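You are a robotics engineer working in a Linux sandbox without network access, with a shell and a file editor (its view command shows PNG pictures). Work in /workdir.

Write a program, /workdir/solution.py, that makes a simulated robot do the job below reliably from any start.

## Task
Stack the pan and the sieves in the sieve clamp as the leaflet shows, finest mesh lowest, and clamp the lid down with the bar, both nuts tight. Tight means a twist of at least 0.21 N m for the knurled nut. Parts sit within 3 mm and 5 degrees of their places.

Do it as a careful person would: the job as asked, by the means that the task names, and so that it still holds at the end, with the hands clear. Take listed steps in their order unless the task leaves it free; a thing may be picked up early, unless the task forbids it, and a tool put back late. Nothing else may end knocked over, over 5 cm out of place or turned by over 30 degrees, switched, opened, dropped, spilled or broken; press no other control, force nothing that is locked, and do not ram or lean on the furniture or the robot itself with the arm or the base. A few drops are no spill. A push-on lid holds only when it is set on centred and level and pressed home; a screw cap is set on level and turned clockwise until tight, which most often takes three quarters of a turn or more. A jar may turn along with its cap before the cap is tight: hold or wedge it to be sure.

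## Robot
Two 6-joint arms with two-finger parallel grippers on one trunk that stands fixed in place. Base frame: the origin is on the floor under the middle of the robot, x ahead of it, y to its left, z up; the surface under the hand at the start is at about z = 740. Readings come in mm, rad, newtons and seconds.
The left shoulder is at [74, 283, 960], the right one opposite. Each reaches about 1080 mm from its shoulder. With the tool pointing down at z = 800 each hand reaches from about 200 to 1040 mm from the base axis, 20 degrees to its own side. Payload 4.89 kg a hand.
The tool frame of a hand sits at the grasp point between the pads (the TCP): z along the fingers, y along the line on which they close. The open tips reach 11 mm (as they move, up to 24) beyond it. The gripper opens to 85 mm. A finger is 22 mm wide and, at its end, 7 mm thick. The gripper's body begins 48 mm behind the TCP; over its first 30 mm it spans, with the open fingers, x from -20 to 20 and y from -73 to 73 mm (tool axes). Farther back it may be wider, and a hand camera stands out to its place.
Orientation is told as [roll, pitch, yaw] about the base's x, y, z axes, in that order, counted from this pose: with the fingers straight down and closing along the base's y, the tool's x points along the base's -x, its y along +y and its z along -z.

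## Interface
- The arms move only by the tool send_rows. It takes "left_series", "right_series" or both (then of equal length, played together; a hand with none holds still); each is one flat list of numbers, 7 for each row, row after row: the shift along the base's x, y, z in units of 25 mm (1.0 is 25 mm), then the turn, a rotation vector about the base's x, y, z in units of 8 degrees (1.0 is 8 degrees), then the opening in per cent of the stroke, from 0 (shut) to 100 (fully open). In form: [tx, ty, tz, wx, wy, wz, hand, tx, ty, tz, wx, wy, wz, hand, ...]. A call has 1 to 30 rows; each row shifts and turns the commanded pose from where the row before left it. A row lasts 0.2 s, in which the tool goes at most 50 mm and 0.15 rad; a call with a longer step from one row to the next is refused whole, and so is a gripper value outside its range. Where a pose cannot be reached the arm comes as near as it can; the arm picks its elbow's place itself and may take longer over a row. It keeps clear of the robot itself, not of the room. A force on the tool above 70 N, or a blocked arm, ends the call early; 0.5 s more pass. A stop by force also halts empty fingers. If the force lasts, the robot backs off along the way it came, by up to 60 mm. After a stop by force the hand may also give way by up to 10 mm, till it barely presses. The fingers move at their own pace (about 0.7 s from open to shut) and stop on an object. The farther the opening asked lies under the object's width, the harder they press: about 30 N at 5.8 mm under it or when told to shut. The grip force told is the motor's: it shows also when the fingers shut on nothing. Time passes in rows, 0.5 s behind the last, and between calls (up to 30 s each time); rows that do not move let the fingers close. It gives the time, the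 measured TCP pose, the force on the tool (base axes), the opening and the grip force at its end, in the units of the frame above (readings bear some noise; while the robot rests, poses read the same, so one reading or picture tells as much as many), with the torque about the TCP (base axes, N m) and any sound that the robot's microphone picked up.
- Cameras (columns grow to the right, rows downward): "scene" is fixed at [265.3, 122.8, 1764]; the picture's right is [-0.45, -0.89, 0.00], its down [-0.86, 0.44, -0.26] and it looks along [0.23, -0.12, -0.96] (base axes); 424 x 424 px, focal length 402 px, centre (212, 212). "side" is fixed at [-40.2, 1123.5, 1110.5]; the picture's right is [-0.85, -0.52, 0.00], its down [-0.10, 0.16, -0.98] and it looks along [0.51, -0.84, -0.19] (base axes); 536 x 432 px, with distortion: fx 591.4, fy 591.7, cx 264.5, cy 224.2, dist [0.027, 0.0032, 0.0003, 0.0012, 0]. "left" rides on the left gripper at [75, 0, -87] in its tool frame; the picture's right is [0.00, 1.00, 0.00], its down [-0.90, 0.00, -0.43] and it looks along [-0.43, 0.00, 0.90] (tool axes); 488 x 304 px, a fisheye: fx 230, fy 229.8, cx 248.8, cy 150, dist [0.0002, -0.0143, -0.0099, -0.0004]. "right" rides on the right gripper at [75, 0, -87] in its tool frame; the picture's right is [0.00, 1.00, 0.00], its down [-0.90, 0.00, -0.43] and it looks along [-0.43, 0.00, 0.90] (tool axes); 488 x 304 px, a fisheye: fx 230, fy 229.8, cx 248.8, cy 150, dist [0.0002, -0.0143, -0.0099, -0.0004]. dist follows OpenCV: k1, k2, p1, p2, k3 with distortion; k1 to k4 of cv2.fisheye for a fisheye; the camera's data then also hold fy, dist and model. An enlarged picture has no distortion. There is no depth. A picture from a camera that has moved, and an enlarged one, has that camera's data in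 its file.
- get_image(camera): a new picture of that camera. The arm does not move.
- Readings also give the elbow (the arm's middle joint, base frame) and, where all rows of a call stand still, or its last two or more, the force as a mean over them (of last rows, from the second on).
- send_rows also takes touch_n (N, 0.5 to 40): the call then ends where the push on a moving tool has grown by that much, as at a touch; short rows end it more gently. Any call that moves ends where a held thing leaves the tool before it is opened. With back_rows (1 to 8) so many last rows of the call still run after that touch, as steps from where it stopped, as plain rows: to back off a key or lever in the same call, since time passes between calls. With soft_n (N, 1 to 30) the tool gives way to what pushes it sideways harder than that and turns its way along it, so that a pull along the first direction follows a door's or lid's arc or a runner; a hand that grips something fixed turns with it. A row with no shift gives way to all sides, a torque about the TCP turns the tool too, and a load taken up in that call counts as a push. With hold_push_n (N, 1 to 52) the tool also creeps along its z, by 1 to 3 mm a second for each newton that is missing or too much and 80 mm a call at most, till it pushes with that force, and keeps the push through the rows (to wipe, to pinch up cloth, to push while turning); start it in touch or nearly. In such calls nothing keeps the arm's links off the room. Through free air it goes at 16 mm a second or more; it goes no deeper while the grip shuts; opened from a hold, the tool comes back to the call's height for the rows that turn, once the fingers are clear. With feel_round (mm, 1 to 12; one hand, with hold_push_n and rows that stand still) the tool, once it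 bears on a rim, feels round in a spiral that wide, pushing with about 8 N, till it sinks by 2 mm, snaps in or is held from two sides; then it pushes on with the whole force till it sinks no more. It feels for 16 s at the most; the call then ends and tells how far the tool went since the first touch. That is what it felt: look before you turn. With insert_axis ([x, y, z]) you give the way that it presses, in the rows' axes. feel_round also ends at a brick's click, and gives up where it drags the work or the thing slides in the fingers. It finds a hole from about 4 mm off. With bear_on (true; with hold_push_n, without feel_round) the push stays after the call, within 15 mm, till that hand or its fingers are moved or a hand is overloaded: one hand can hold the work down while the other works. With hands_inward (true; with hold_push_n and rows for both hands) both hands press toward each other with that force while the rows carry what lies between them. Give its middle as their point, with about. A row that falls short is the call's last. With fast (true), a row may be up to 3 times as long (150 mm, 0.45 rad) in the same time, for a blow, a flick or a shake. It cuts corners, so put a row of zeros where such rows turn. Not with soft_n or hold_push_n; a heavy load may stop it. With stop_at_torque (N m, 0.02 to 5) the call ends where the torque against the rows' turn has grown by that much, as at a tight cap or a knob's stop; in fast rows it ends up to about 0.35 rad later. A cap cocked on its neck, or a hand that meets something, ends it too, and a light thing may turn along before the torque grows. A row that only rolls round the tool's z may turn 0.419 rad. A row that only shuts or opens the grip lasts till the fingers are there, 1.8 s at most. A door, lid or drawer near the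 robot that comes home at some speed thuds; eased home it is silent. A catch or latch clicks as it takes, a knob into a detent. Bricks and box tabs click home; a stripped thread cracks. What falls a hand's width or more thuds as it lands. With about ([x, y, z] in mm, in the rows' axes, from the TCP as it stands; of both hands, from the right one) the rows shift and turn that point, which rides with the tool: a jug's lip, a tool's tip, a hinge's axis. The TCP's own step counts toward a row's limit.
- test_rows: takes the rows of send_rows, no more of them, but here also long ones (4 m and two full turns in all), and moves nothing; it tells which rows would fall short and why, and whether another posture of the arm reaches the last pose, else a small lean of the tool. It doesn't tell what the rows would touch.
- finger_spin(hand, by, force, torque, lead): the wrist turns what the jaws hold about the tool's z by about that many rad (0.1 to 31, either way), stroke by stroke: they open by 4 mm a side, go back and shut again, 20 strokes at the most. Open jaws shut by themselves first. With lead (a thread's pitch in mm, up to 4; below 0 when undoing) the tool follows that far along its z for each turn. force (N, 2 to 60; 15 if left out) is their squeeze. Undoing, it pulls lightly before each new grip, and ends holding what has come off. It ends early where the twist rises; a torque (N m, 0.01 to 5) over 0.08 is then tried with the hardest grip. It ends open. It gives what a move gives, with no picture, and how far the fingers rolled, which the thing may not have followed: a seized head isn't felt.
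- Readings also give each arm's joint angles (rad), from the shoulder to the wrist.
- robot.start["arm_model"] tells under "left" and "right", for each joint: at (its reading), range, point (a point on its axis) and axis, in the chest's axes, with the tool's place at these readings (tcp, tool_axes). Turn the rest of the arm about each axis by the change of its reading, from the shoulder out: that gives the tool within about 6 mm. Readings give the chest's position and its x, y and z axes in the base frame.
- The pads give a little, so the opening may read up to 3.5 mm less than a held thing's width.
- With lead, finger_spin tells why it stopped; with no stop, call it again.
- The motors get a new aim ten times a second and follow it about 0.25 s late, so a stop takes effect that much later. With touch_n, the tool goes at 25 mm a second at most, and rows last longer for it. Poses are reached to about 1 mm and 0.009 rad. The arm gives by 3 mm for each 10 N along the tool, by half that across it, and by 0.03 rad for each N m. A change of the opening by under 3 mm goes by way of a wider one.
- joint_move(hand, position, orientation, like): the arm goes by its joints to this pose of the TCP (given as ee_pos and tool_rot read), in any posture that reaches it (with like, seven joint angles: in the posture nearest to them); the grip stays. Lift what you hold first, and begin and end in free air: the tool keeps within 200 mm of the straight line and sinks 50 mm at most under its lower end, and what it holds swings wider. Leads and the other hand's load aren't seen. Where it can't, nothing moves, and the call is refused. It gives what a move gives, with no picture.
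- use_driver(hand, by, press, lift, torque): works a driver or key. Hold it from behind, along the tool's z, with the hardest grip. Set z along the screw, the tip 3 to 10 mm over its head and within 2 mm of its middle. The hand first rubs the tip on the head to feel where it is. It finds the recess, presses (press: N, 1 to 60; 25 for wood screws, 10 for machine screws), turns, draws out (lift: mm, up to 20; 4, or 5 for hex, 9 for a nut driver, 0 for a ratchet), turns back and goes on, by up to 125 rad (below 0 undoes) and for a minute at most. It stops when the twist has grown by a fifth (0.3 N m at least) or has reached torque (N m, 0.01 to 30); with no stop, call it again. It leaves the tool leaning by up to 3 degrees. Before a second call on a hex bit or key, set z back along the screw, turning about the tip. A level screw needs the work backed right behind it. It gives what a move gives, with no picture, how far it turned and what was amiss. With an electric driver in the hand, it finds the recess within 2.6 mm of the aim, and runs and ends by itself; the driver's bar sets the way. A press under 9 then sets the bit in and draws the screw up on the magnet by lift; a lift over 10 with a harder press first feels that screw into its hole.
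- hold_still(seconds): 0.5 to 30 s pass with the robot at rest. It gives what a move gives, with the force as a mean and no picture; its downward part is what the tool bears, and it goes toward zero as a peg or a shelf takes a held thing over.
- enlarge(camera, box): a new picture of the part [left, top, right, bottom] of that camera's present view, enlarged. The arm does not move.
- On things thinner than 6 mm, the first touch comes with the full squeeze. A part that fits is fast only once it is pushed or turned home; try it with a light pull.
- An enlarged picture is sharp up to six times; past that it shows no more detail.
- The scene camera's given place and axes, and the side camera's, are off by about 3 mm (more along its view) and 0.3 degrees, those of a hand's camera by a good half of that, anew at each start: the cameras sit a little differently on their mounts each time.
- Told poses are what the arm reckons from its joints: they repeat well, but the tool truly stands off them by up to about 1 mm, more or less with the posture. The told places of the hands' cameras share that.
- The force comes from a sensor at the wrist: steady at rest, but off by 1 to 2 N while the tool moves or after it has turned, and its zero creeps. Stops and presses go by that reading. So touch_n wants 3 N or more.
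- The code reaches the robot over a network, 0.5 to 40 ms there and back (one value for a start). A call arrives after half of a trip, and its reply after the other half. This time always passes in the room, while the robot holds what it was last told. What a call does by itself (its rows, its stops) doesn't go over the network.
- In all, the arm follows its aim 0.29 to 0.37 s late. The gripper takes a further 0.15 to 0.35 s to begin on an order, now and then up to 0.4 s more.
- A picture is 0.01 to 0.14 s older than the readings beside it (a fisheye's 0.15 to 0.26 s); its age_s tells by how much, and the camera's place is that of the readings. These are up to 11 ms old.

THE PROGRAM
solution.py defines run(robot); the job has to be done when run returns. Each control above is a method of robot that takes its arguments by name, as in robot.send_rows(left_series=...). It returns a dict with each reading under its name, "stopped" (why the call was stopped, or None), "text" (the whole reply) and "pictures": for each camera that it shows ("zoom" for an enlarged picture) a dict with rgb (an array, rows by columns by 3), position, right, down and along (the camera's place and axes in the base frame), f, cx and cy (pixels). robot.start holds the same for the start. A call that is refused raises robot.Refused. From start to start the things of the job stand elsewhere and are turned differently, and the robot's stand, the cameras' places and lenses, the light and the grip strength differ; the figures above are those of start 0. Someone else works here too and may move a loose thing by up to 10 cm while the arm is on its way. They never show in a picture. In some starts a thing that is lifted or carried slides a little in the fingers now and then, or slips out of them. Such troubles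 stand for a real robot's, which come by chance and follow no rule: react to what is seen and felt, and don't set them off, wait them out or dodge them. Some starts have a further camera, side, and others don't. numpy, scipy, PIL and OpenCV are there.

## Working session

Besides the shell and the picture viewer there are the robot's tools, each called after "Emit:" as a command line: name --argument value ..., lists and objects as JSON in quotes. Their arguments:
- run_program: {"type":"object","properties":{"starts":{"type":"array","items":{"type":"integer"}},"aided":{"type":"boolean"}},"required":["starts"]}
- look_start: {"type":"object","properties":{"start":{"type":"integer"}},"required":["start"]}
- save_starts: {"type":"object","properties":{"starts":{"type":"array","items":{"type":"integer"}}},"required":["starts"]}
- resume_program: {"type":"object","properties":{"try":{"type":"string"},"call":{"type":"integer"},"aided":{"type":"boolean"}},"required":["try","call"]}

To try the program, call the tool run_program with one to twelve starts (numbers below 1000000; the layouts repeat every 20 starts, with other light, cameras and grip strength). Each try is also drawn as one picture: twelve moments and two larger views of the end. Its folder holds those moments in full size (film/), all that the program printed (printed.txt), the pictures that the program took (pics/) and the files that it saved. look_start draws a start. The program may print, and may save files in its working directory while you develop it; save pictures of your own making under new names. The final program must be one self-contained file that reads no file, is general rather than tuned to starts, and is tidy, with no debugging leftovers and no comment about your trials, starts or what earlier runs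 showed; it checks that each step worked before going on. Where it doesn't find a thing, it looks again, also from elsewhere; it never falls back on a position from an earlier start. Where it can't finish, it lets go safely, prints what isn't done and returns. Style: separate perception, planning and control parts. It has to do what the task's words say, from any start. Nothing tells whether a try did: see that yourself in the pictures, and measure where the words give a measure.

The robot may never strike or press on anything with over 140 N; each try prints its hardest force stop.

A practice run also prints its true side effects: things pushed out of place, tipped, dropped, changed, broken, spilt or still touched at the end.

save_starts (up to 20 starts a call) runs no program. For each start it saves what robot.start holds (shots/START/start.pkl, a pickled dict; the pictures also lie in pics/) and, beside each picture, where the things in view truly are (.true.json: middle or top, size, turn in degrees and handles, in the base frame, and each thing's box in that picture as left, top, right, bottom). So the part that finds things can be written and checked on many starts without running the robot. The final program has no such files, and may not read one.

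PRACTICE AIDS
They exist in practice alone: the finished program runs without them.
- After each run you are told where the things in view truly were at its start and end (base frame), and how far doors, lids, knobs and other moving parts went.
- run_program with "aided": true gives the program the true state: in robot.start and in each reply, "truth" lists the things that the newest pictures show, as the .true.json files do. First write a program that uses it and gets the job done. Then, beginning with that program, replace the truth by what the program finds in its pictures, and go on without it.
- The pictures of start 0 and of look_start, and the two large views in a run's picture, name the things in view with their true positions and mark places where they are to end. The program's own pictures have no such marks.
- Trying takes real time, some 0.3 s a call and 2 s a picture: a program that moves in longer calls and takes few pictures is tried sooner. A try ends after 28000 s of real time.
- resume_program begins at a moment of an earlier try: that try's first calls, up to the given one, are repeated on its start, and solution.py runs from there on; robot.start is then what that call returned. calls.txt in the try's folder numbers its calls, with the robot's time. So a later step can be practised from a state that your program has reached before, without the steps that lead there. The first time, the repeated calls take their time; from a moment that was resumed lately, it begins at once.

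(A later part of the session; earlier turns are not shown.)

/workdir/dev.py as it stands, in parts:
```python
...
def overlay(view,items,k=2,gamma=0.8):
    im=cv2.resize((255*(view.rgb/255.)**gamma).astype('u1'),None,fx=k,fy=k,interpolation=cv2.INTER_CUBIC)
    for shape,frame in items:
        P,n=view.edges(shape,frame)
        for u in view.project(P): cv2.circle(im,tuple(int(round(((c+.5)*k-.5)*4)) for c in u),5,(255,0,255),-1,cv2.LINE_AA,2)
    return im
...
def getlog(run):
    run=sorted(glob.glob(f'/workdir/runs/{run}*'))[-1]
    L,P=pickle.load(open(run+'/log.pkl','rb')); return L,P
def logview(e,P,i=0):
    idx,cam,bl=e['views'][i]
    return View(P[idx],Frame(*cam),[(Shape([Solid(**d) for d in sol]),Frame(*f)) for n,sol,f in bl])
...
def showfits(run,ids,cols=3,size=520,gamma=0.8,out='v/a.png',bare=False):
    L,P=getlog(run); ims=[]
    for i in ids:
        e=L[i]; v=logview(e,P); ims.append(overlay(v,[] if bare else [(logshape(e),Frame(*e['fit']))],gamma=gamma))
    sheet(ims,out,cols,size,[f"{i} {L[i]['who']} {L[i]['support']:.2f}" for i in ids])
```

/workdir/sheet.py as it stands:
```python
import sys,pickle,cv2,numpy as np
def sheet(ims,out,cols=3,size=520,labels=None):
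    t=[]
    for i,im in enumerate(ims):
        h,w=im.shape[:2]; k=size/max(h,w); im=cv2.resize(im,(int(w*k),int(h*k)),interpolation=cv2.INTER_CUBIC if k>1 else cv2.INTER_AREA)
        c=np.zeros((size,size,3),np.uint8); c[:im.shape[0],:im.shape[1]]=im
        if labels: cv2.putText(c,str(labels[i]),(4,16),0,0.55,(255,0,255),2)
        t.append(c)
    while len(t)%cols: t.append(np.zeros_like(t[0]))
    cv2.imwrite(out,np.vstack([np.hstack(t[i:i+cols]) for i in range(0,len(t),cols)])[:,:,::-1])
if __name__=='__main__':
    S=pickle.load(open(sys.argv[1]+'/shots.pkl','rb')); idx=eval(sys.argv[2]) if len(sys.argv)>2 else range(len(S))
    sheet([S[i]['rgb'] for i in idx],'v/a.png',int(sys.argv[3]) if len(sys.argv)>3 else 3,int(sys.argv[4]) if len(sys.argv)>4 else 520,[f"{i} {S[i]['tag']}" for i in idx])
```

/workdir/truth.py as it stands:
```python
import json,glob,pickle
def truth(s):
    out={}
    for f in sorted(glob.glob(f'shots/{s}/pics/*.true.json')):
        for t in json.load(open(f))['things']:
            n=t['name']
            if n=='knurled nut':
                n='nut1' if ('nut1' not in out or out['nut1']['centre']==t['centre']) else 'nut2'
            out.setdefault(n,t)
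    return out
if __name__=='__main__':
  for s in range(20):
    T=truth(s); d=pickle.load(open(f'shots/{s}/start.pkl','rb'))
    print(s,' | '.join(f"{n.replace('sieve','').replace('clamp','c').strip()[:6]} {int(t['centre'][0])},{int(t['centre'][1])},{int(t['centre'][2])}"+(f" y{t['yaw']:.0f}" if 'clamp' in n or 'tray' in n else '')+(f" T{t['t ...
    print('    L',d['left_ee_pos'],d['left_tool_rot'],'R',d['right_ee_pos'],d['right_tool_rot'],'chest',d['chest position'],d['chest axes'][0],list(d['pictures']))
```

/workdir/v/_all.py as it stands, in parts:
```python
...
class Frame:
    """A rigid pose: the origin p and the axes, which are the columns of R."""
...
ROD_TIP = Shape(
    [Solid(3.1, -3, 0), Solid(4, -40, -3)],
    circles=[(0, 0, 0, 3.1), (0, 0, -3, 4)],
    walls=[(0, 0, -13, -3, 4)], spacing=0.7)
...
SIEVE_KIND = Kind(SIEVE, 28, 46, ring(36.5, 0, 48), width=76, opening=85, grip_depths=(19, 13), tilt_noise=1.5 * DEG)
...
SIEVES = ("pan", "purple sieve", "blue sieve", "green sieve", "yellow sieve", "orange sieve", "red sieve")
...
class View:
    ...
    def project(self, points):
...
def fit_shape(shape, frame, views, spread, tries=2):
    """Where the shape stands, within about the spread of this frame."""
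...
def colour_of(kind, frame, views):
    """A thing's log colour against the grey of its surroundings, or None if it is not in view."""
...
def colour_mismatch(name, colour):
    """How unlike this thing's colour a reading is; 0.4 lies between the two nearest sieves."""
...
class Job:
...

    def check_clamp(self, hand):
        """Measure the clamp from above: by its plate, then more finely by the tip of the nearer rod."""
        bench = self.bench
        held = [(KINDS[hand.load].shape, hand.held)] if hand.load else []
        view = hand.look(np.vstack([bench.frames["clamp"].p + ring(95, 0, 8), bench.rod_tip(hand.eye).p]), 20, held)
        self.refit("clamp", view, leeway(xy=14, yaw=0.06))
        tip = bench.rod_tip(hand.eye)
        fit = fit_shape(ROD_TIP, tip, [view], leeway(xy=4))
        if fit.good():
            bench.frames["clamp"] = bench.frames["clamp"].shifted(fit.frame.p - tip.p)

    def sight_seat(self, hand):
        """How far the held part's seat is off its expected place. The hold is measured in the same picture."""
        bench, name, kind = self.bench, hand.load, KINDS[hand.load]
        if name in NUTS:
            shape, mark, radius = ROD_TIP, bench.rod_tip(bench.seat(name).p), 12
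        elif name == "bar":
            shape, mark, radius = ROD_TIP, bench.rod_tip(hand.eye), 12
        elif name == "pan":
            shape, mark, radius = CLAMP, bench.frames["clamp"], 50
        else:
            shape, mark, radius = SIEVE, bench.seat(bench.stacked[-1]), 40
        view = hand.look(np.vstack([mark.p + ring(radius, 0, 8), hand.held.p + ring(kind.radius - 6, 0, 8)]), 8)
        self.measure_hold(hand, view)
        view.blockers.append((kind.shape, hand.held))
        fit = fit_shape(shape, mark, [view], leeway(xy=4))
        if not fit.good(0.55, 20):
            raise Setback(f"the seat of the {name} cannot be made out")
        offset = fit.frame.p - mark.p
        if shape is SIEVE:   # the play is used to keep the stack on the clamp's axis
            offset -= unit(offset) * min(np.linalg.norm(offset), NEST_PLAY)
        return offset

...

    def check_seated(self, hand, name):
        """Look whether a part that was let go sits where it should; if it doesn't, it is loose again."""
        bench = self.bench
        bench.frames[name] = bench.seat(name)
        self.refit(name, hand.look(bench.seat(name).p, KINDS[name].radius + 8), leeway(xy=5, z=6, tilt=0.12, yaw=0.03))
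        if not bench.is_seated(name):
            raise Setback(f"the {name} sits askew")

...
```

```bash
cd /workdir && grep -n "NUT\|nut" runs/018_start146/printed.txt | cut -c1-170 | head -40; grep known runs/018_start146/printed.txt | cut -c1-420; cat > ex/t.py <<'E'
exec(open('dev.py').read())
showfits('018_start146',[77,78,80,81,82,83],size=450,bare=True)
E
python3 ex/t.py
```

```text
285:install first nut real 606
286:pick first nut real 606
290:  fit#77 refit<inspect NUT p[ 873.9 -284.3  758.3] d[ 0.8  1.1 -0.7] tilt 17.2 yaw 0.4 sup 0.97/127 0.2s
293:  fit#78 refit<hover NUT p[ 874.1 -283.8  757.4] d[ 0.2  0.5 -0.9] tilt 15.6 yaw 0.3 sup 1.00/126 0.4s
297:first nut: the first nut left the fingers
300:install first nut real 626
305:pick first nut real 648
308:  fit#80 refit<inspect NUT p[ 891.1 -242.1  753.4] d[-1.7 -4.1 -5.6] tilt 31.6 yaw 1.9 sup 0.92/118 0.2s
311:  fit#81 refit<hover NUT p[ 891.2 -242.5  750.1] d[ 0.1 -0.4 -3.3] tilt 32.2 yaw 1.9 sup 0.80/125 0.3s
314:first nut: the fingers met something on the way to the first nut
317:install first nut real 673
318:pick first nut real 673
321:  fit#82 refit<inspect NUT p[ 891.2 -242.5  752.2] d[0.  0.  2.2] tilt 33.7 yaw 2.0 sup 0.90/118 0.2s
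324:  fit#83 refit<hover NUT p[ 893.3 -242.2  749.1] d[ 2.1  0.3 -3.1] tilt 32.5 yaw 1.5 sup 0.85/123 0.3s
327:first nut: the fingers met something on the way to the first nut
330:install first nut real 689
331:pick first nut real 689
334:  fit#84 refit<inspect NUT p[ 891.3 -242.4  751.8] d[-2.  -0.1  2.8] tilt 33.6 yaw 1.5 sup 0.91/117 0.2s
337:  fit#85 refit<hover NUT p[ 893.1 -242.3  749.7] d[ 1.8  0.1 -2.2] tilt 34.6 yaw 1.3 sup 0.88/113 0.3s
340:first nut: the fingers met something on the way to the first nut
343:install first nut real 707
344:pick first nut real 707
347:  fit#86 refit<inspect NUT p[ 891.6 -242.3  752.1] d[-1.5  0.   2.4] tilt 33.5 yaw 1.5 sup 0.91/116 0.2s
348:drag first nut real 714
356:  fit#87 refit<inspect NUT p[ 892.2 -259.9  752.5] d[0.6 2.4 0.4] tilt 39.3 yaw 3.5 sup 0.88/119 0.3s
359:  fit#88 refit<hover NUT p[ 896.2 -259.   747.6] d[ 4.   0.8 -4.8] tilt 36.6 yaw 2.9 sup 0.80/125 0.3s
362:first nut: the fingers met something on the way to the first nut
365:install first nut real 819
366:pick first nut real 819
369:  fit#89 refit<inspect NUT p[ 891.8 -259.6  752.8] d[-4.4 -0.5  5.2] tilt 38.3 yaw 3.5 sup 0.90/118 0.3s
372:  fit#90 refit<hover NUT p[ 892.6 -259.1  751.3] d[ 0.8  0.5 -1.5] tilt 39.0 yaw 3.7 sup 0.82/113 0.3s
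375:first nut: the fingers met something on the way to the first nut
378:install first nut real 835
379:pick first nut real 835
382:  fit#91 refit<inspect NUT p[ 892.1 -259.7  751.8] d[-0.5 -0.6  0.5] tilt 40.1 yaw 3.5 sup 0.81/119 0.4s
385:  fit#92 refit<hover NUT p[ 896.7 -259.9  746.6] d[ 4.5 -0.2 -5.2] tilt 40.7 yaw 3.1 sup 0.83/113 0.4s
388:first nut: the fingers met something on the way to the first nut
391:install first nut real 849
392:pick first nut real 849
395:  fit#93 refit<inspect NUT p[ 892.6 -259.5  751.6] d[-4.1  0.4  5. ] tilt 40.0 yaw 3.4 sup 0.85/119 0.4s
  known {'clamp': [687.0, 64.0], 'pan': [691.0, -173.0], 'purple ': [820.0, 67.0], 'blue si': [583.0, 378.0], 'green s': [692.0, -273.0], 'yellow ': [692.0, 267.0], 'orange ': [800.0, 380.0], 'red sie': [376.0, 195.0], 'lid': [691.0, 379.0], 'bar': [536.0, 41.0], 'first n': [869.0, -283.0], 'second ': [696.0, 319.0], 'first t': [695.0, -229.0]} missing []
  known {'clamp': [690.0, 62.0], 'purple ': [820.0, 67.0], 'blue si': [583.0, 378.0], 'green s': [692.0, -273.0], 'yellow ': [692.0, 267.0], 'orange ': [800.0, 380.0], 'red sie': [376.0, 195.0], 'lid': [691.0, 379.0], 'bar': [536.0, 41.0], 'first n': [869.0, -283.0], 'second ': [695.0, -229.0], 'first t': [696.0, 319.0]} missing ['pan']
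  known {'clamp': [689.0, 62.0], 'first n': [893.0, -238.0], 'second ': [695.0, -229.0], 'first t': [696.0, 319.0]} missing []
```

View /workdir/v/a.png

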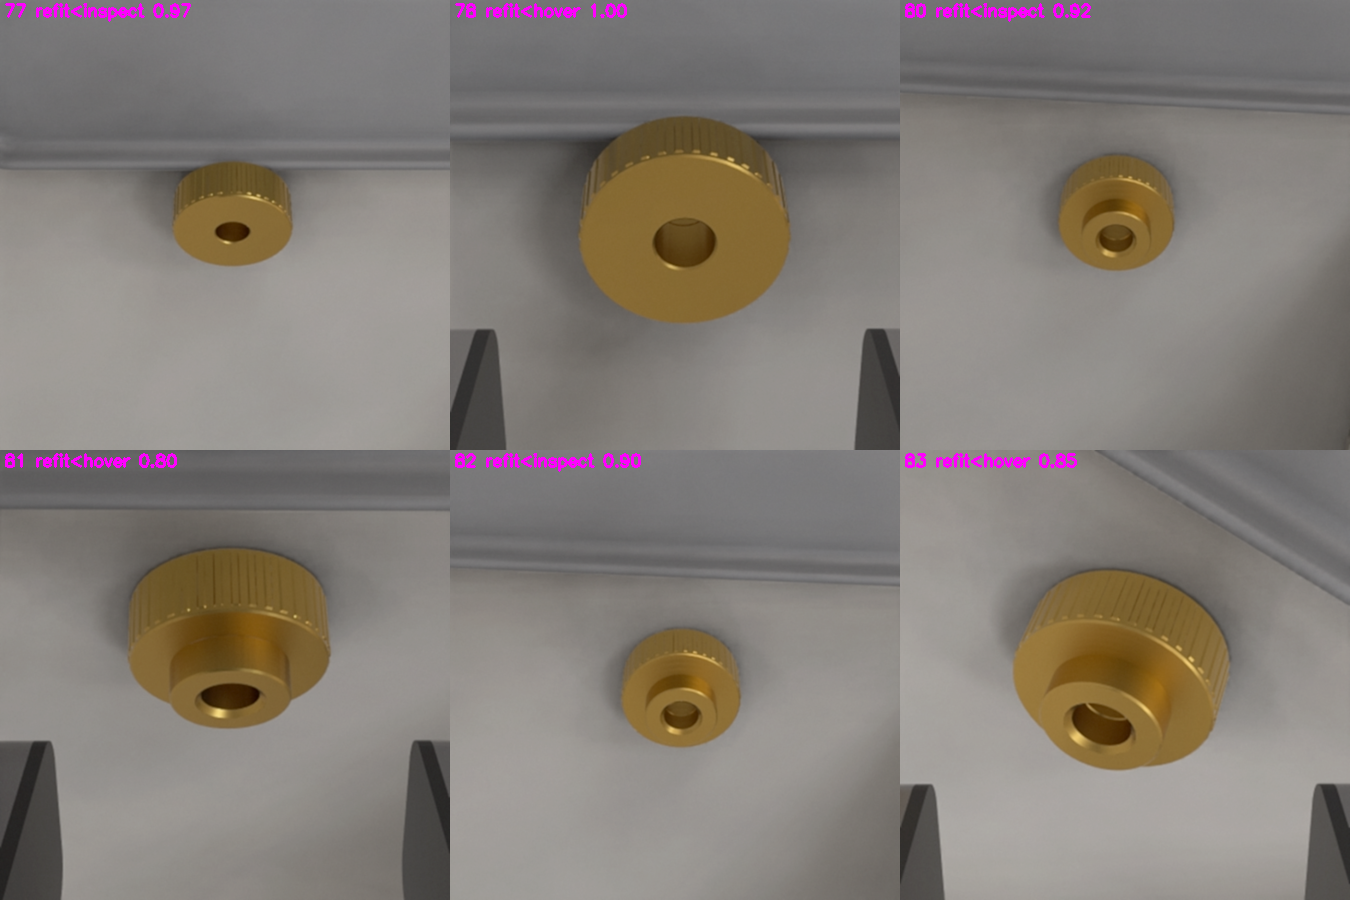

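```bash
cd /workdir && for d in runs/018*; do echo "== $d"; grep "ROD_TIP" $d/printed.txt | tail -7 | sed -E 's/ +fit#([0-9]+) ([a-z_]+)<[a-z]+ ROD_TIP p\[[^]]*\] d(\[[^]]*\]).*sup ([0-9./]+).*/\1 \2 \3 \4/' | tr '\n' '|' | sed 's/check_clamp/cc/g; s/sight_seat/ss/g'; echo; done
```

```text
== runs/018_start121
68 cc [ 0.1 -0.1  0. ] 0.96/90|76 cc [0.2 0.6 0. ] 1.00/90|78 ss [-0.   0.3  0. ] 0.84/90|84 cc [-0.  -0.2  0. ] 0.94/85|86 ss [-0.4 -0.2  0. ] 0.99/86|97 cc [-0.1 -0.   0. ] 0.96/85|99 ss [-0.2  0.2  0. ] 0.98/85|
== runs/018_start134
70 cc [-0.8  0.8  0. ] 0.77/44|78 cc [ 0.2 -0.1  0. ] 0.98/90|80 ss [ 0.7 -0.7  0. ] 0.97/90|86 cc [12.5 -4.1  0. ] 0.47/19|88 ss [-0.6 -0.6  0. ] 0.98/86|94 cc [-0.2 -0.1  0. ] 0.86/85|96 ss [ 0.  -0.1  0. ] 0.96/85|
== runs/018_start136
65 cc [0.5 0.5 0. ] 1.00/82|73 cc [0.2 0.  0. ] 0.99/90|75 ss [ 0.1 -0.   0. ] 0.87/90|81 cc [-1.7  0.3  0. ] 0.87/86|83 ss [0.  0.2 0. ] 0.96/85|89 cc [-0.4 -0.4  0. ] 0.95/84|91 ss [-0.2 -0.   0. ] 0.96/85|
== runs/018_start137
68 cc [-0.  0.  0.] 0.87/86|76 cc [ 0.4 -0.6  0. ] 0.97/90|78 ss [0.1 0.1 0. ] 0.89/90|84 cc [-0.  -0.7  0. ] 1.00/1|86 ss [-0.3 -0.4  0. ] 0.96/85|92 cc [0.4 0.1 0. ] 0.93/85|94 ss [0.  0.3 0. ] 0.95/85|
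== runs/018_start138
65 cc [0.1 0.5 0. ] 0.95/82|73 cc [ 0.2 -0.1  0. ] 0.99/90|75 ss [ 0.8 -0.1  0. ] 0.93/90|81 cc [-1.4  0.7  0. ] 1.00/1|83 ss [-0.6  0.1  0. ] 0.85/85|89 cc [-0.1  0.2  0. ] 0.91/85|91 ss [ 0.4 -0.1  0. ] 0.92/85|
== runs/018_start139
68 cc [ 0.1 -0.2  0. ] 0.96/82|76 cc [ 0.4 -0.1  0. ] 0.94/90|78 ss [-0.1  0.4  0. ] 0.93/90|84 cc [-0.5  0.6  0. ] 0.94/85|86 ss [0.3 0.3 0. ] 0.98/85|92 cc [0.1 0.  0. ] 0.99/84|94 ss [-0.1  0.   0. ] 1.00/85|
== runs/018_start140
99 ss [-0.3 -1.   0. ] 0.85/84|101 cc [-6.4  5.3  0. ] 0.66/85|103 ss [ 0.6 -0.4  0. ] 0.86/85|105 ss [ 0.5 -0.2  0. ] 0.84/85|107 ss [ 0.8 -0.3  0. ] 0.92/85|109 cc [-6.3  5.5  0. ] 0.62/85|111 ss [-5.1  4.6  0. ] 0.89/87|
== runs/018_start143
65 cc [ 0.2 -0.2  0. ] 0.94/90|73 cc [0.2 0.7 0. ] 0.99/90|75 ss [ 0.1 -0.   0. ] 0.91/90|81 cc [0. 0. 0.] 0.00/0|83 ss [-0.2 -0.5  0. ] 0.99/86|89 cc [0.3 0.2 0. ] 0.96/85|91 ss [ 0.1 -0.1  0. ] 0.98/85|
== runs/018_start144
68 cc [-0.  -0.1  0. ] 0.98/90|76 cc [0.3 0.6 0. ] 0.97/90|78 ss [ 0. -0.  0.] 0.93/90|84 cc [-0.1 -0.1  0. ] 0.79/86|86 ss [0.3 0.2 0. ] 0.98/86|92 cc [-0.1 -0.3  0. ] 0.94/86|94 ss [-0.1 -0.2  0. ] 0.95/86|
== runs/018_start146
33 cc [-0.1 -0.   0. ] 0.95/86|41 cc [ 0.4 -0.2  0. ] 0.96/90|49 cc [0.4 0.1 0. ] 0.93/90|57 cc [ 0.3 -0.3  0. ] 0.94/87|65 cc [-0.1 -0.1  0. ] 0.93/86|73 cc [ 0.7 -0.4  0. ] 0.96/90|75 ss [ 0.1 -0.1  0. ] 0.83/90|
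== runs/018_start152
67 cc [ 0.1 -0.2  0. ] 0.92/86|75 cc [ 0.1 -1.1  0. ] 1.00/90|77 ss [-0.  -0.1  0. ] 0.79/90|83 cc [ 8.9 -1.3  0. ] 0.25/53|85 ss [ 0.2 -0.2  0. ] 0.95/84|91 cc [-0.4 -0.4  0. ] 0.94/84|93 ss [-0.1 -0.2  0. ] 0.95/84|
== runs/018_start153
68 cc [ 0.1 -0.3  0. ] 0.97/90|76 cc [1.2 0.3 0. ] 1.00/90|78 ss [ 0.  -0.2  0. ] 0.90/90|84 cc [-0.3 -0.3  0. ] 0.89/85|86 ss [ 0.  -0.2  0. ] 0.96/85|92 cc [-0.1 -0.3  0. ] 0.93/85|94 ss [ 0.3 -0.1  0. ] 0.95/85|
```

```bash
cd /workdir && grep -n "ROD_TIP\|CLAMP" runs/018_start140/printed.txt | tail -16 | cut -c1-150; cat > ex/t.py <<'E'
exec(open('dev.py').read())
L,P=getlog('018_start140'); ims=[]
for i in (99,101,103,111):
    e=L[i]; v=logview(e,P); im=overlay(v,[(ROD_TIP,Frame(*e['fit']))],k=4); u=v.project(e['fit'][0])*4
    im0=overlay(v,[],k=4)
    x,y=int(u[0]),int(u[1]); s=220
    for m in (im0,im):
        m=cv2.copyMakeBorder(m,s,s,s,s,cv2.BORDER_CONSTANT); ims.append(m[y:y+2*s,x:x+2*s])
sheet(ims,'v/a.png',4,360,[str(i) for i in (99,99,101,101,103,103,111,111)])
E
python3 ex/t.py
```

```text
324:  fit#84 refit<check_clamp CLAMP+ p[545.   63.7 758. ] d[1.  0.6 0. ] tilt 0.0 yaw 77.4 sup 0.78/219 1.0s
325:  fit#85 check_clamp<insert ROD_TIP p[558.1 124.  946. ] d[-0.5 -0.2  0. ] tilt 0.0 yaw 77.4 sup 0.92/85 0.3s
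329:  fit#87 sight_seat<g ROD_TIP p[557.9 124.  946. ] d[-0.2  0.   0. ] tilt 0.0 yaw 77.4 sup 1.00/85 0.2s
355:  fit#92 refit<check_clamp CLAMP+ p[546.   63.5 758. ] d[ 1.5 -0.   0. ] tilt 0.0 yaw 78.0 sup 0.77/233 0.3s
356:  fit#93 check_clamp<insert ROD_TIP p[526.8   7.9 946. ] d[-6.3  5.   0. ] tilt 0.0 yaw 78.0 sup 0.68/87 0.1s
360:  fit#95 sight_seat<g ROD_TIP p[527.4   7.5 946. ] d[ 0.6 -0.4  0. ] tilt 0.0 yaw 78.0 sup 0.81/85 0.2s
370:  fit#97 sight_seat<g ROD_TIP p[527.5   7.8 946. ] d[ 0.7 -0.1  0. ] tilt 0.0 yaw 78.0 sup 0.84/85 0.2s
380:  fit#99 sight_seat<g ROD_TIP p[526.5   6.9 946. ] d[-0.3 -1.   0. ] tilt 0.0 yaw 78.0 sup 0.85/84 0.1s
393:  fit#100 refit<check_clamp CLAMP+ p[545.8  63.5 758. ] d[ 6.1 -5.   0. ] tilt 0.0 yaw 78.2 sup 0.78/256 0.4s
394:  fit#101 check_clamp<insert ROD_TIP p[526.8   8.1 946. ] d[-6.4  5.3  0. ] tilt 0.0 yaw 78.2 sup 0.66/85 0.1s
398:  fit#103 sight_seat<g ROD_TIP p[527.4   7.7 946. ] d[ 0.6 -0.4  0. ] tilt 0.0 yaw 78.2 sup 0.86/85 0.1s
408:  fit#105 sight_seat<g ROD_TIP p[527.3   7.9 946. ] d[ 0.5 -0.2  0. ] tilt 0.0 yaw 78.2 sup 0.84/85 0.2s
418:  fit#107 sight_seat<g ROD_TIP p[527.6   7.9 946. ] d[ 0.8 -0.3  0. ] tilt 0.0 yaw 78.2 sup 0.92/85 0.2s
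431:  fit#108 refit<check_clamp CLAMP+ p[545.7  63.4 758. ] d[ 6.3 -5.4  0. ] tilt 0.0 yaw 78.2 sup 0.74/255 0.3s
432:  fit#109 check_clamp<insert ROD_TIP p[526.7   8.2 946. ] d[-6.3  5.5  0. ] tilt 0.0 yaw 78.2 sup 0.62/85 0.1s
436:  fit#111 sight_seat<g ROD_TIP p[527.9   7.3 946. ] d[-5.1  4.6  0. ] tilt 0.0 yaw 78.2 sup 0.89/87 0.1s
```

View /workdir/v/a.png

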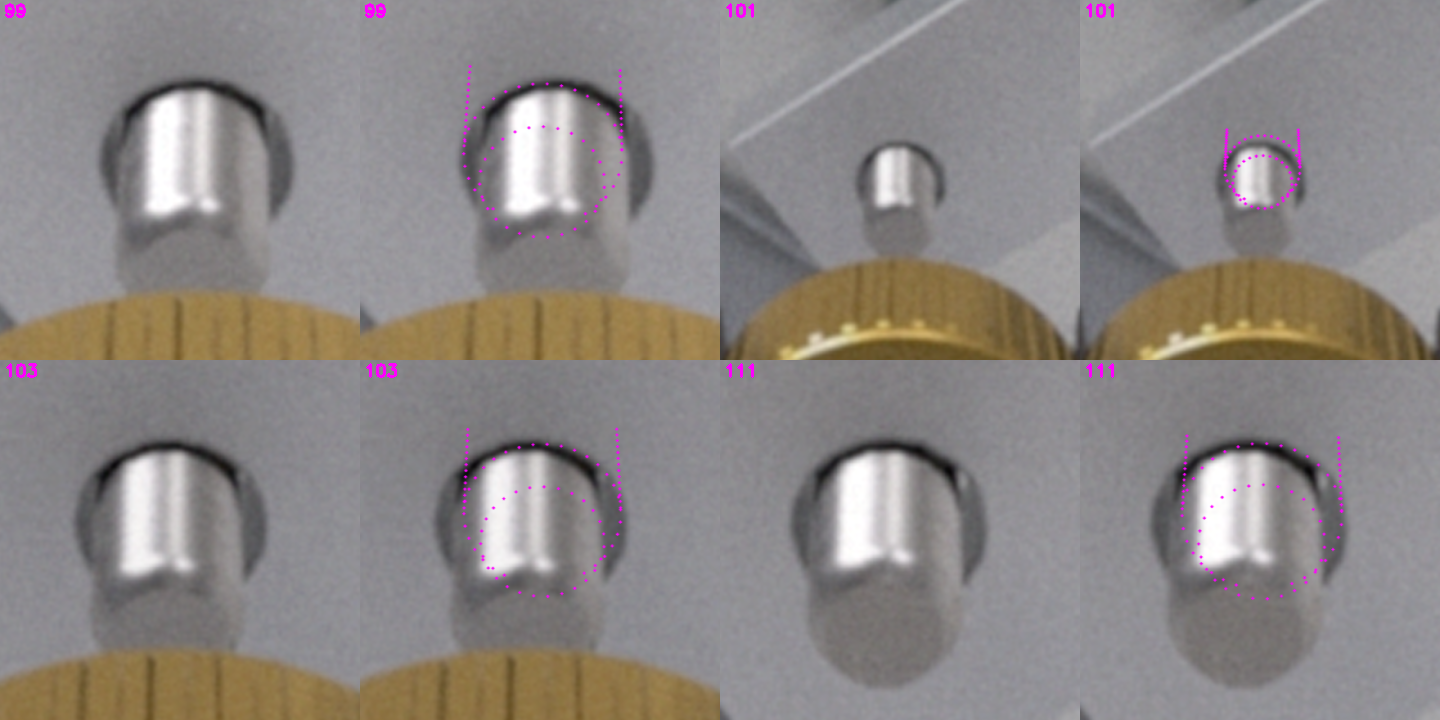

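```bash
cd /workdir && cat > ex/t.py <<'E'
exec(open('dev.py').read())
import os
RIB=replace(ROD_TIP,circles=[*ROD_TIP.circles,(0,0,-14,5.25)])
for d in sorted(glob.glob('runs/018*')):
    L,P=getlog(os.path.basename(d)); o=[]
    for i,e in enumerate(L):
        if e['shape']=='ROD_TIP' and 'bar' in e['stacked']:
            v=logview(e,P); f=Frame(*e['frame']); r=fit_shape(RIB,f,[v],e['spread'])
            o.append(f"{e['who'][:2]} {(e['fit'][0]-f.p)[:2].round(1)}{e['support']:.2f}>{(r.frame.p-f.p)[:2].round(1)}{r.support:.2f}")
    print(d[-3:],' | '.join(o))
    o=[]
    for i,e in enumerate(L):
        if 'check_seated' in e['who'] and e['shape']=='SIEVE':
            v=logview(e,P); c=colour_of(SIEVE_KIND,Frame(*e['fit']),[v]); n=SIEVES[len(e['stacked'])]
            m={k:colour_mismatch(k,c) for k in SIEVES}
            o.append(f"{n[:3]} {m[n]:.2f}"+('' if min(m,key=m.get)==n else '!'+min(m,key=m.get)[:3])+(str(c) if n=='pan' else ''))
    print('    ',' '.join(o))
E
python3 ex/t.py
```

```text
121 ch [-0.  -0.2]0.94>[-0.2  0.1]0.91 | si [-0.4 -0.2]0.99>[-0.5 -0.1]0.98 | ch [-0.1 -0. ]0.96>[-0.   0.1]0.96 | si [-0.2  0.2]0.98>[-0.1  0.3]0.98
     pan 1.03!red[-0.21 -0.47 -0.5 ] pur 0.15 blu 0.11 gre 0.02 yel 0.09 ora 0.10 red 0.04
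134 ch [12.5 -4.1]0.47>[13.7 -2.4]0.36 | si [-0.6 -0.6]0.98>[-0.5 -0.5]0.85 | ch [-0.2 -0.1]0.86>[-0.1 -0.2]0.90 | si [ 0.  -0.1]0.96>[ 0.1 -0.2]0.97
     pan 1.03!red[-0.18 -0.45 -0.48] pur 0.20 blu 0.18 gre 0.06 yel 0.07 ora 0.16 red 0.02
136 ch [-1.7  0.3]0.87>[-1.2  0.3]0.83 | si [0.  0.2]0.96>[0.3 0.2]0.97 | ch [-0.4 -0.4]0.95>[-0.2 -0.4]0.95 | si [-0.2 -0. ]0.96>[-0. -0.]0.97
     pan 1.04!red[-0.14 -0.46 -0.49] pur 0.17 blu 0.16 gre 0.08 yel 0.07 ora 0.16 red 0.01
137 ch [-0.  -0.7]1.00>[-0.6  0.2]0.33 | si [-0.3 -0.4]0.96>[-0.2 -0.4]0.85 | ch [0.4 0.1]0.93>[0.6 0.1]0.94 | si [0.  0.3]0.95>[0.3 0.3]0.95
     pan 1.04!red[-0.15 -0.45 -0.48] pur 0.16 blu 0.18 gre 0.10 yel 0.09 ora 0.15 red 0.05
138 ch [-1.4  0.7]1.00>[0. 0.]0.00 | si [-0.6  0.1]0.85>[-0.5  0.2]0.78 | ch [-0.1  0.2]0.91>[0.4 0.3]0.84 | si [ 0.4 -0.1]0.92>[0.7 0. ]0.90
     pan 1.03!red[-0.26 -0.47 -0.46] pur 0.23 blu 0.12 gre 0.04 yel 0.07 ora 0.07 red 0.04
139 ch [-0.5  0.6]0.94>[-0.5  0.5]0.97 | si [0.3 0.3]0.98>[0.3 0.2]0.98 | ch [0.1 0. ]0.99>[ 0.2 -0. ]0.87 | si [-0.1  0. ]1.00>[-0.1 -0. ]0.93
     pan 1.03!red[-0.17 -0.48 -0.5 ] pur 0.16 blu 0.15 gre 0.03 yel 0.07 ora 0.09 red 0.02
140 ch [-0.5 -0.2]0.92>[-0.2 -0.2]0.91 | si [-0.2  0. ]1.00>[0.  0.1]0.99 | ch [-6.3  5. ]0.68>[-1.9  0. ]0.84 | si [ 0.6 -0.4]0.81>[ 4.4 -5.4]1.00 | si [ 0.7 -0.1]0.84>[ 4.7 -5.3]0.96 | si [-0.3 -1. ]0.85>[ 4.3 -5.2]0.96 | ch [-6.4  5.3]0.66>[-1.8 -0. ]0.74 | si [ 0.6 -0.4]0.86>[ 4.4 -5.5]0.99 | si [ 0.5 -0.2]0.84>[ 4.5 -5.4]0.96 | si [ 0.8 -0.3]0.92>[ 4.5 -5.2]0.98 | ch [-6.3  5.5]0.62>[-1.1 -0.7]0.74 | si [-5.1  4.6]0.89>[-1.9 -0. ]0.98
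     pan 1.03!red[-0.18 -0.46 -0.51] pur 0.12 blu 0.14 gre 0.04 yel 0.08 ora 0.11 red 0.06
143 ch [0. 0.]0.00>[11.5 -7.1]0.18 | si [-0.2 -0.5]0.99>[-0.1 -0.5]0.98 | ch [0.3 0.2]0.96>[0.4 0.3]0.87 | si [ 0.1 -0.1]0.98>[0.2 0. ]0.92
     pan 1.03!red[-0.15 -0.47 -0.5 ] pur 0.18 blu 0.14 gre 0.02 yel 0.06 ora 0.11 red 0.00
144 ch [-0.1 -0.1]0.79>[-0.1  0.1]0.86 | si [0.3 0.2]0.98>[0.2 0.3]0.97 | ch [-0.1 -0.3]0.94>[-0.1 -0.2]0.84 | si [-0.1 -0.2]0.95>[-0.  -0.2]0.91
     pan 1.04!red[-0.14 -0.43 -0.45] pur 0.20 blu 0.23 gre 0.12 yel 0.07 ora 0.10 red 0.02
146 
     pan 1.03!red[-0.24 -0.49 -0.53] pur 0.15 blu 0.16 gre 0.04 yel 0.06 ora 0.08 red 0.02
152 ch [ 8.9 -1.3]0.25>[ 7.8 -1.2]0.14 | si [ 0.2 -0.2]0.95>[ 0.3 -0.3]0.94 | ch [-0.4 -0.4]0.94>[-0.1 -0.3]0.95 | si [-0.1 -0.2]0.95>[ 0.1 -0.1]0.94
     pan 1.03!red[-0.19 -0.47 -0.53] pur 0.22 blu 0.18 gre 0.08 yel 0.11 ora 0.13 red 0.07
153 ch [-0.3 -0.3]0.89>[-0.4 -0.3]0.93 | si [ 0.  -0.2]0.96>[-0.1 -0.2]0.97 | ch [-0.1 -0.3]0.93>[ 0.4 -0.1]0.90 | si [ 0.3 -0.1]0.95>[0.6 0.1]0.93
     pan 1.03!red[-0.2  -0.46 -0.49] pur 0.16 blu 0.13 gre 0.09 yel 0.07 ora 0.10 red 0.04
```

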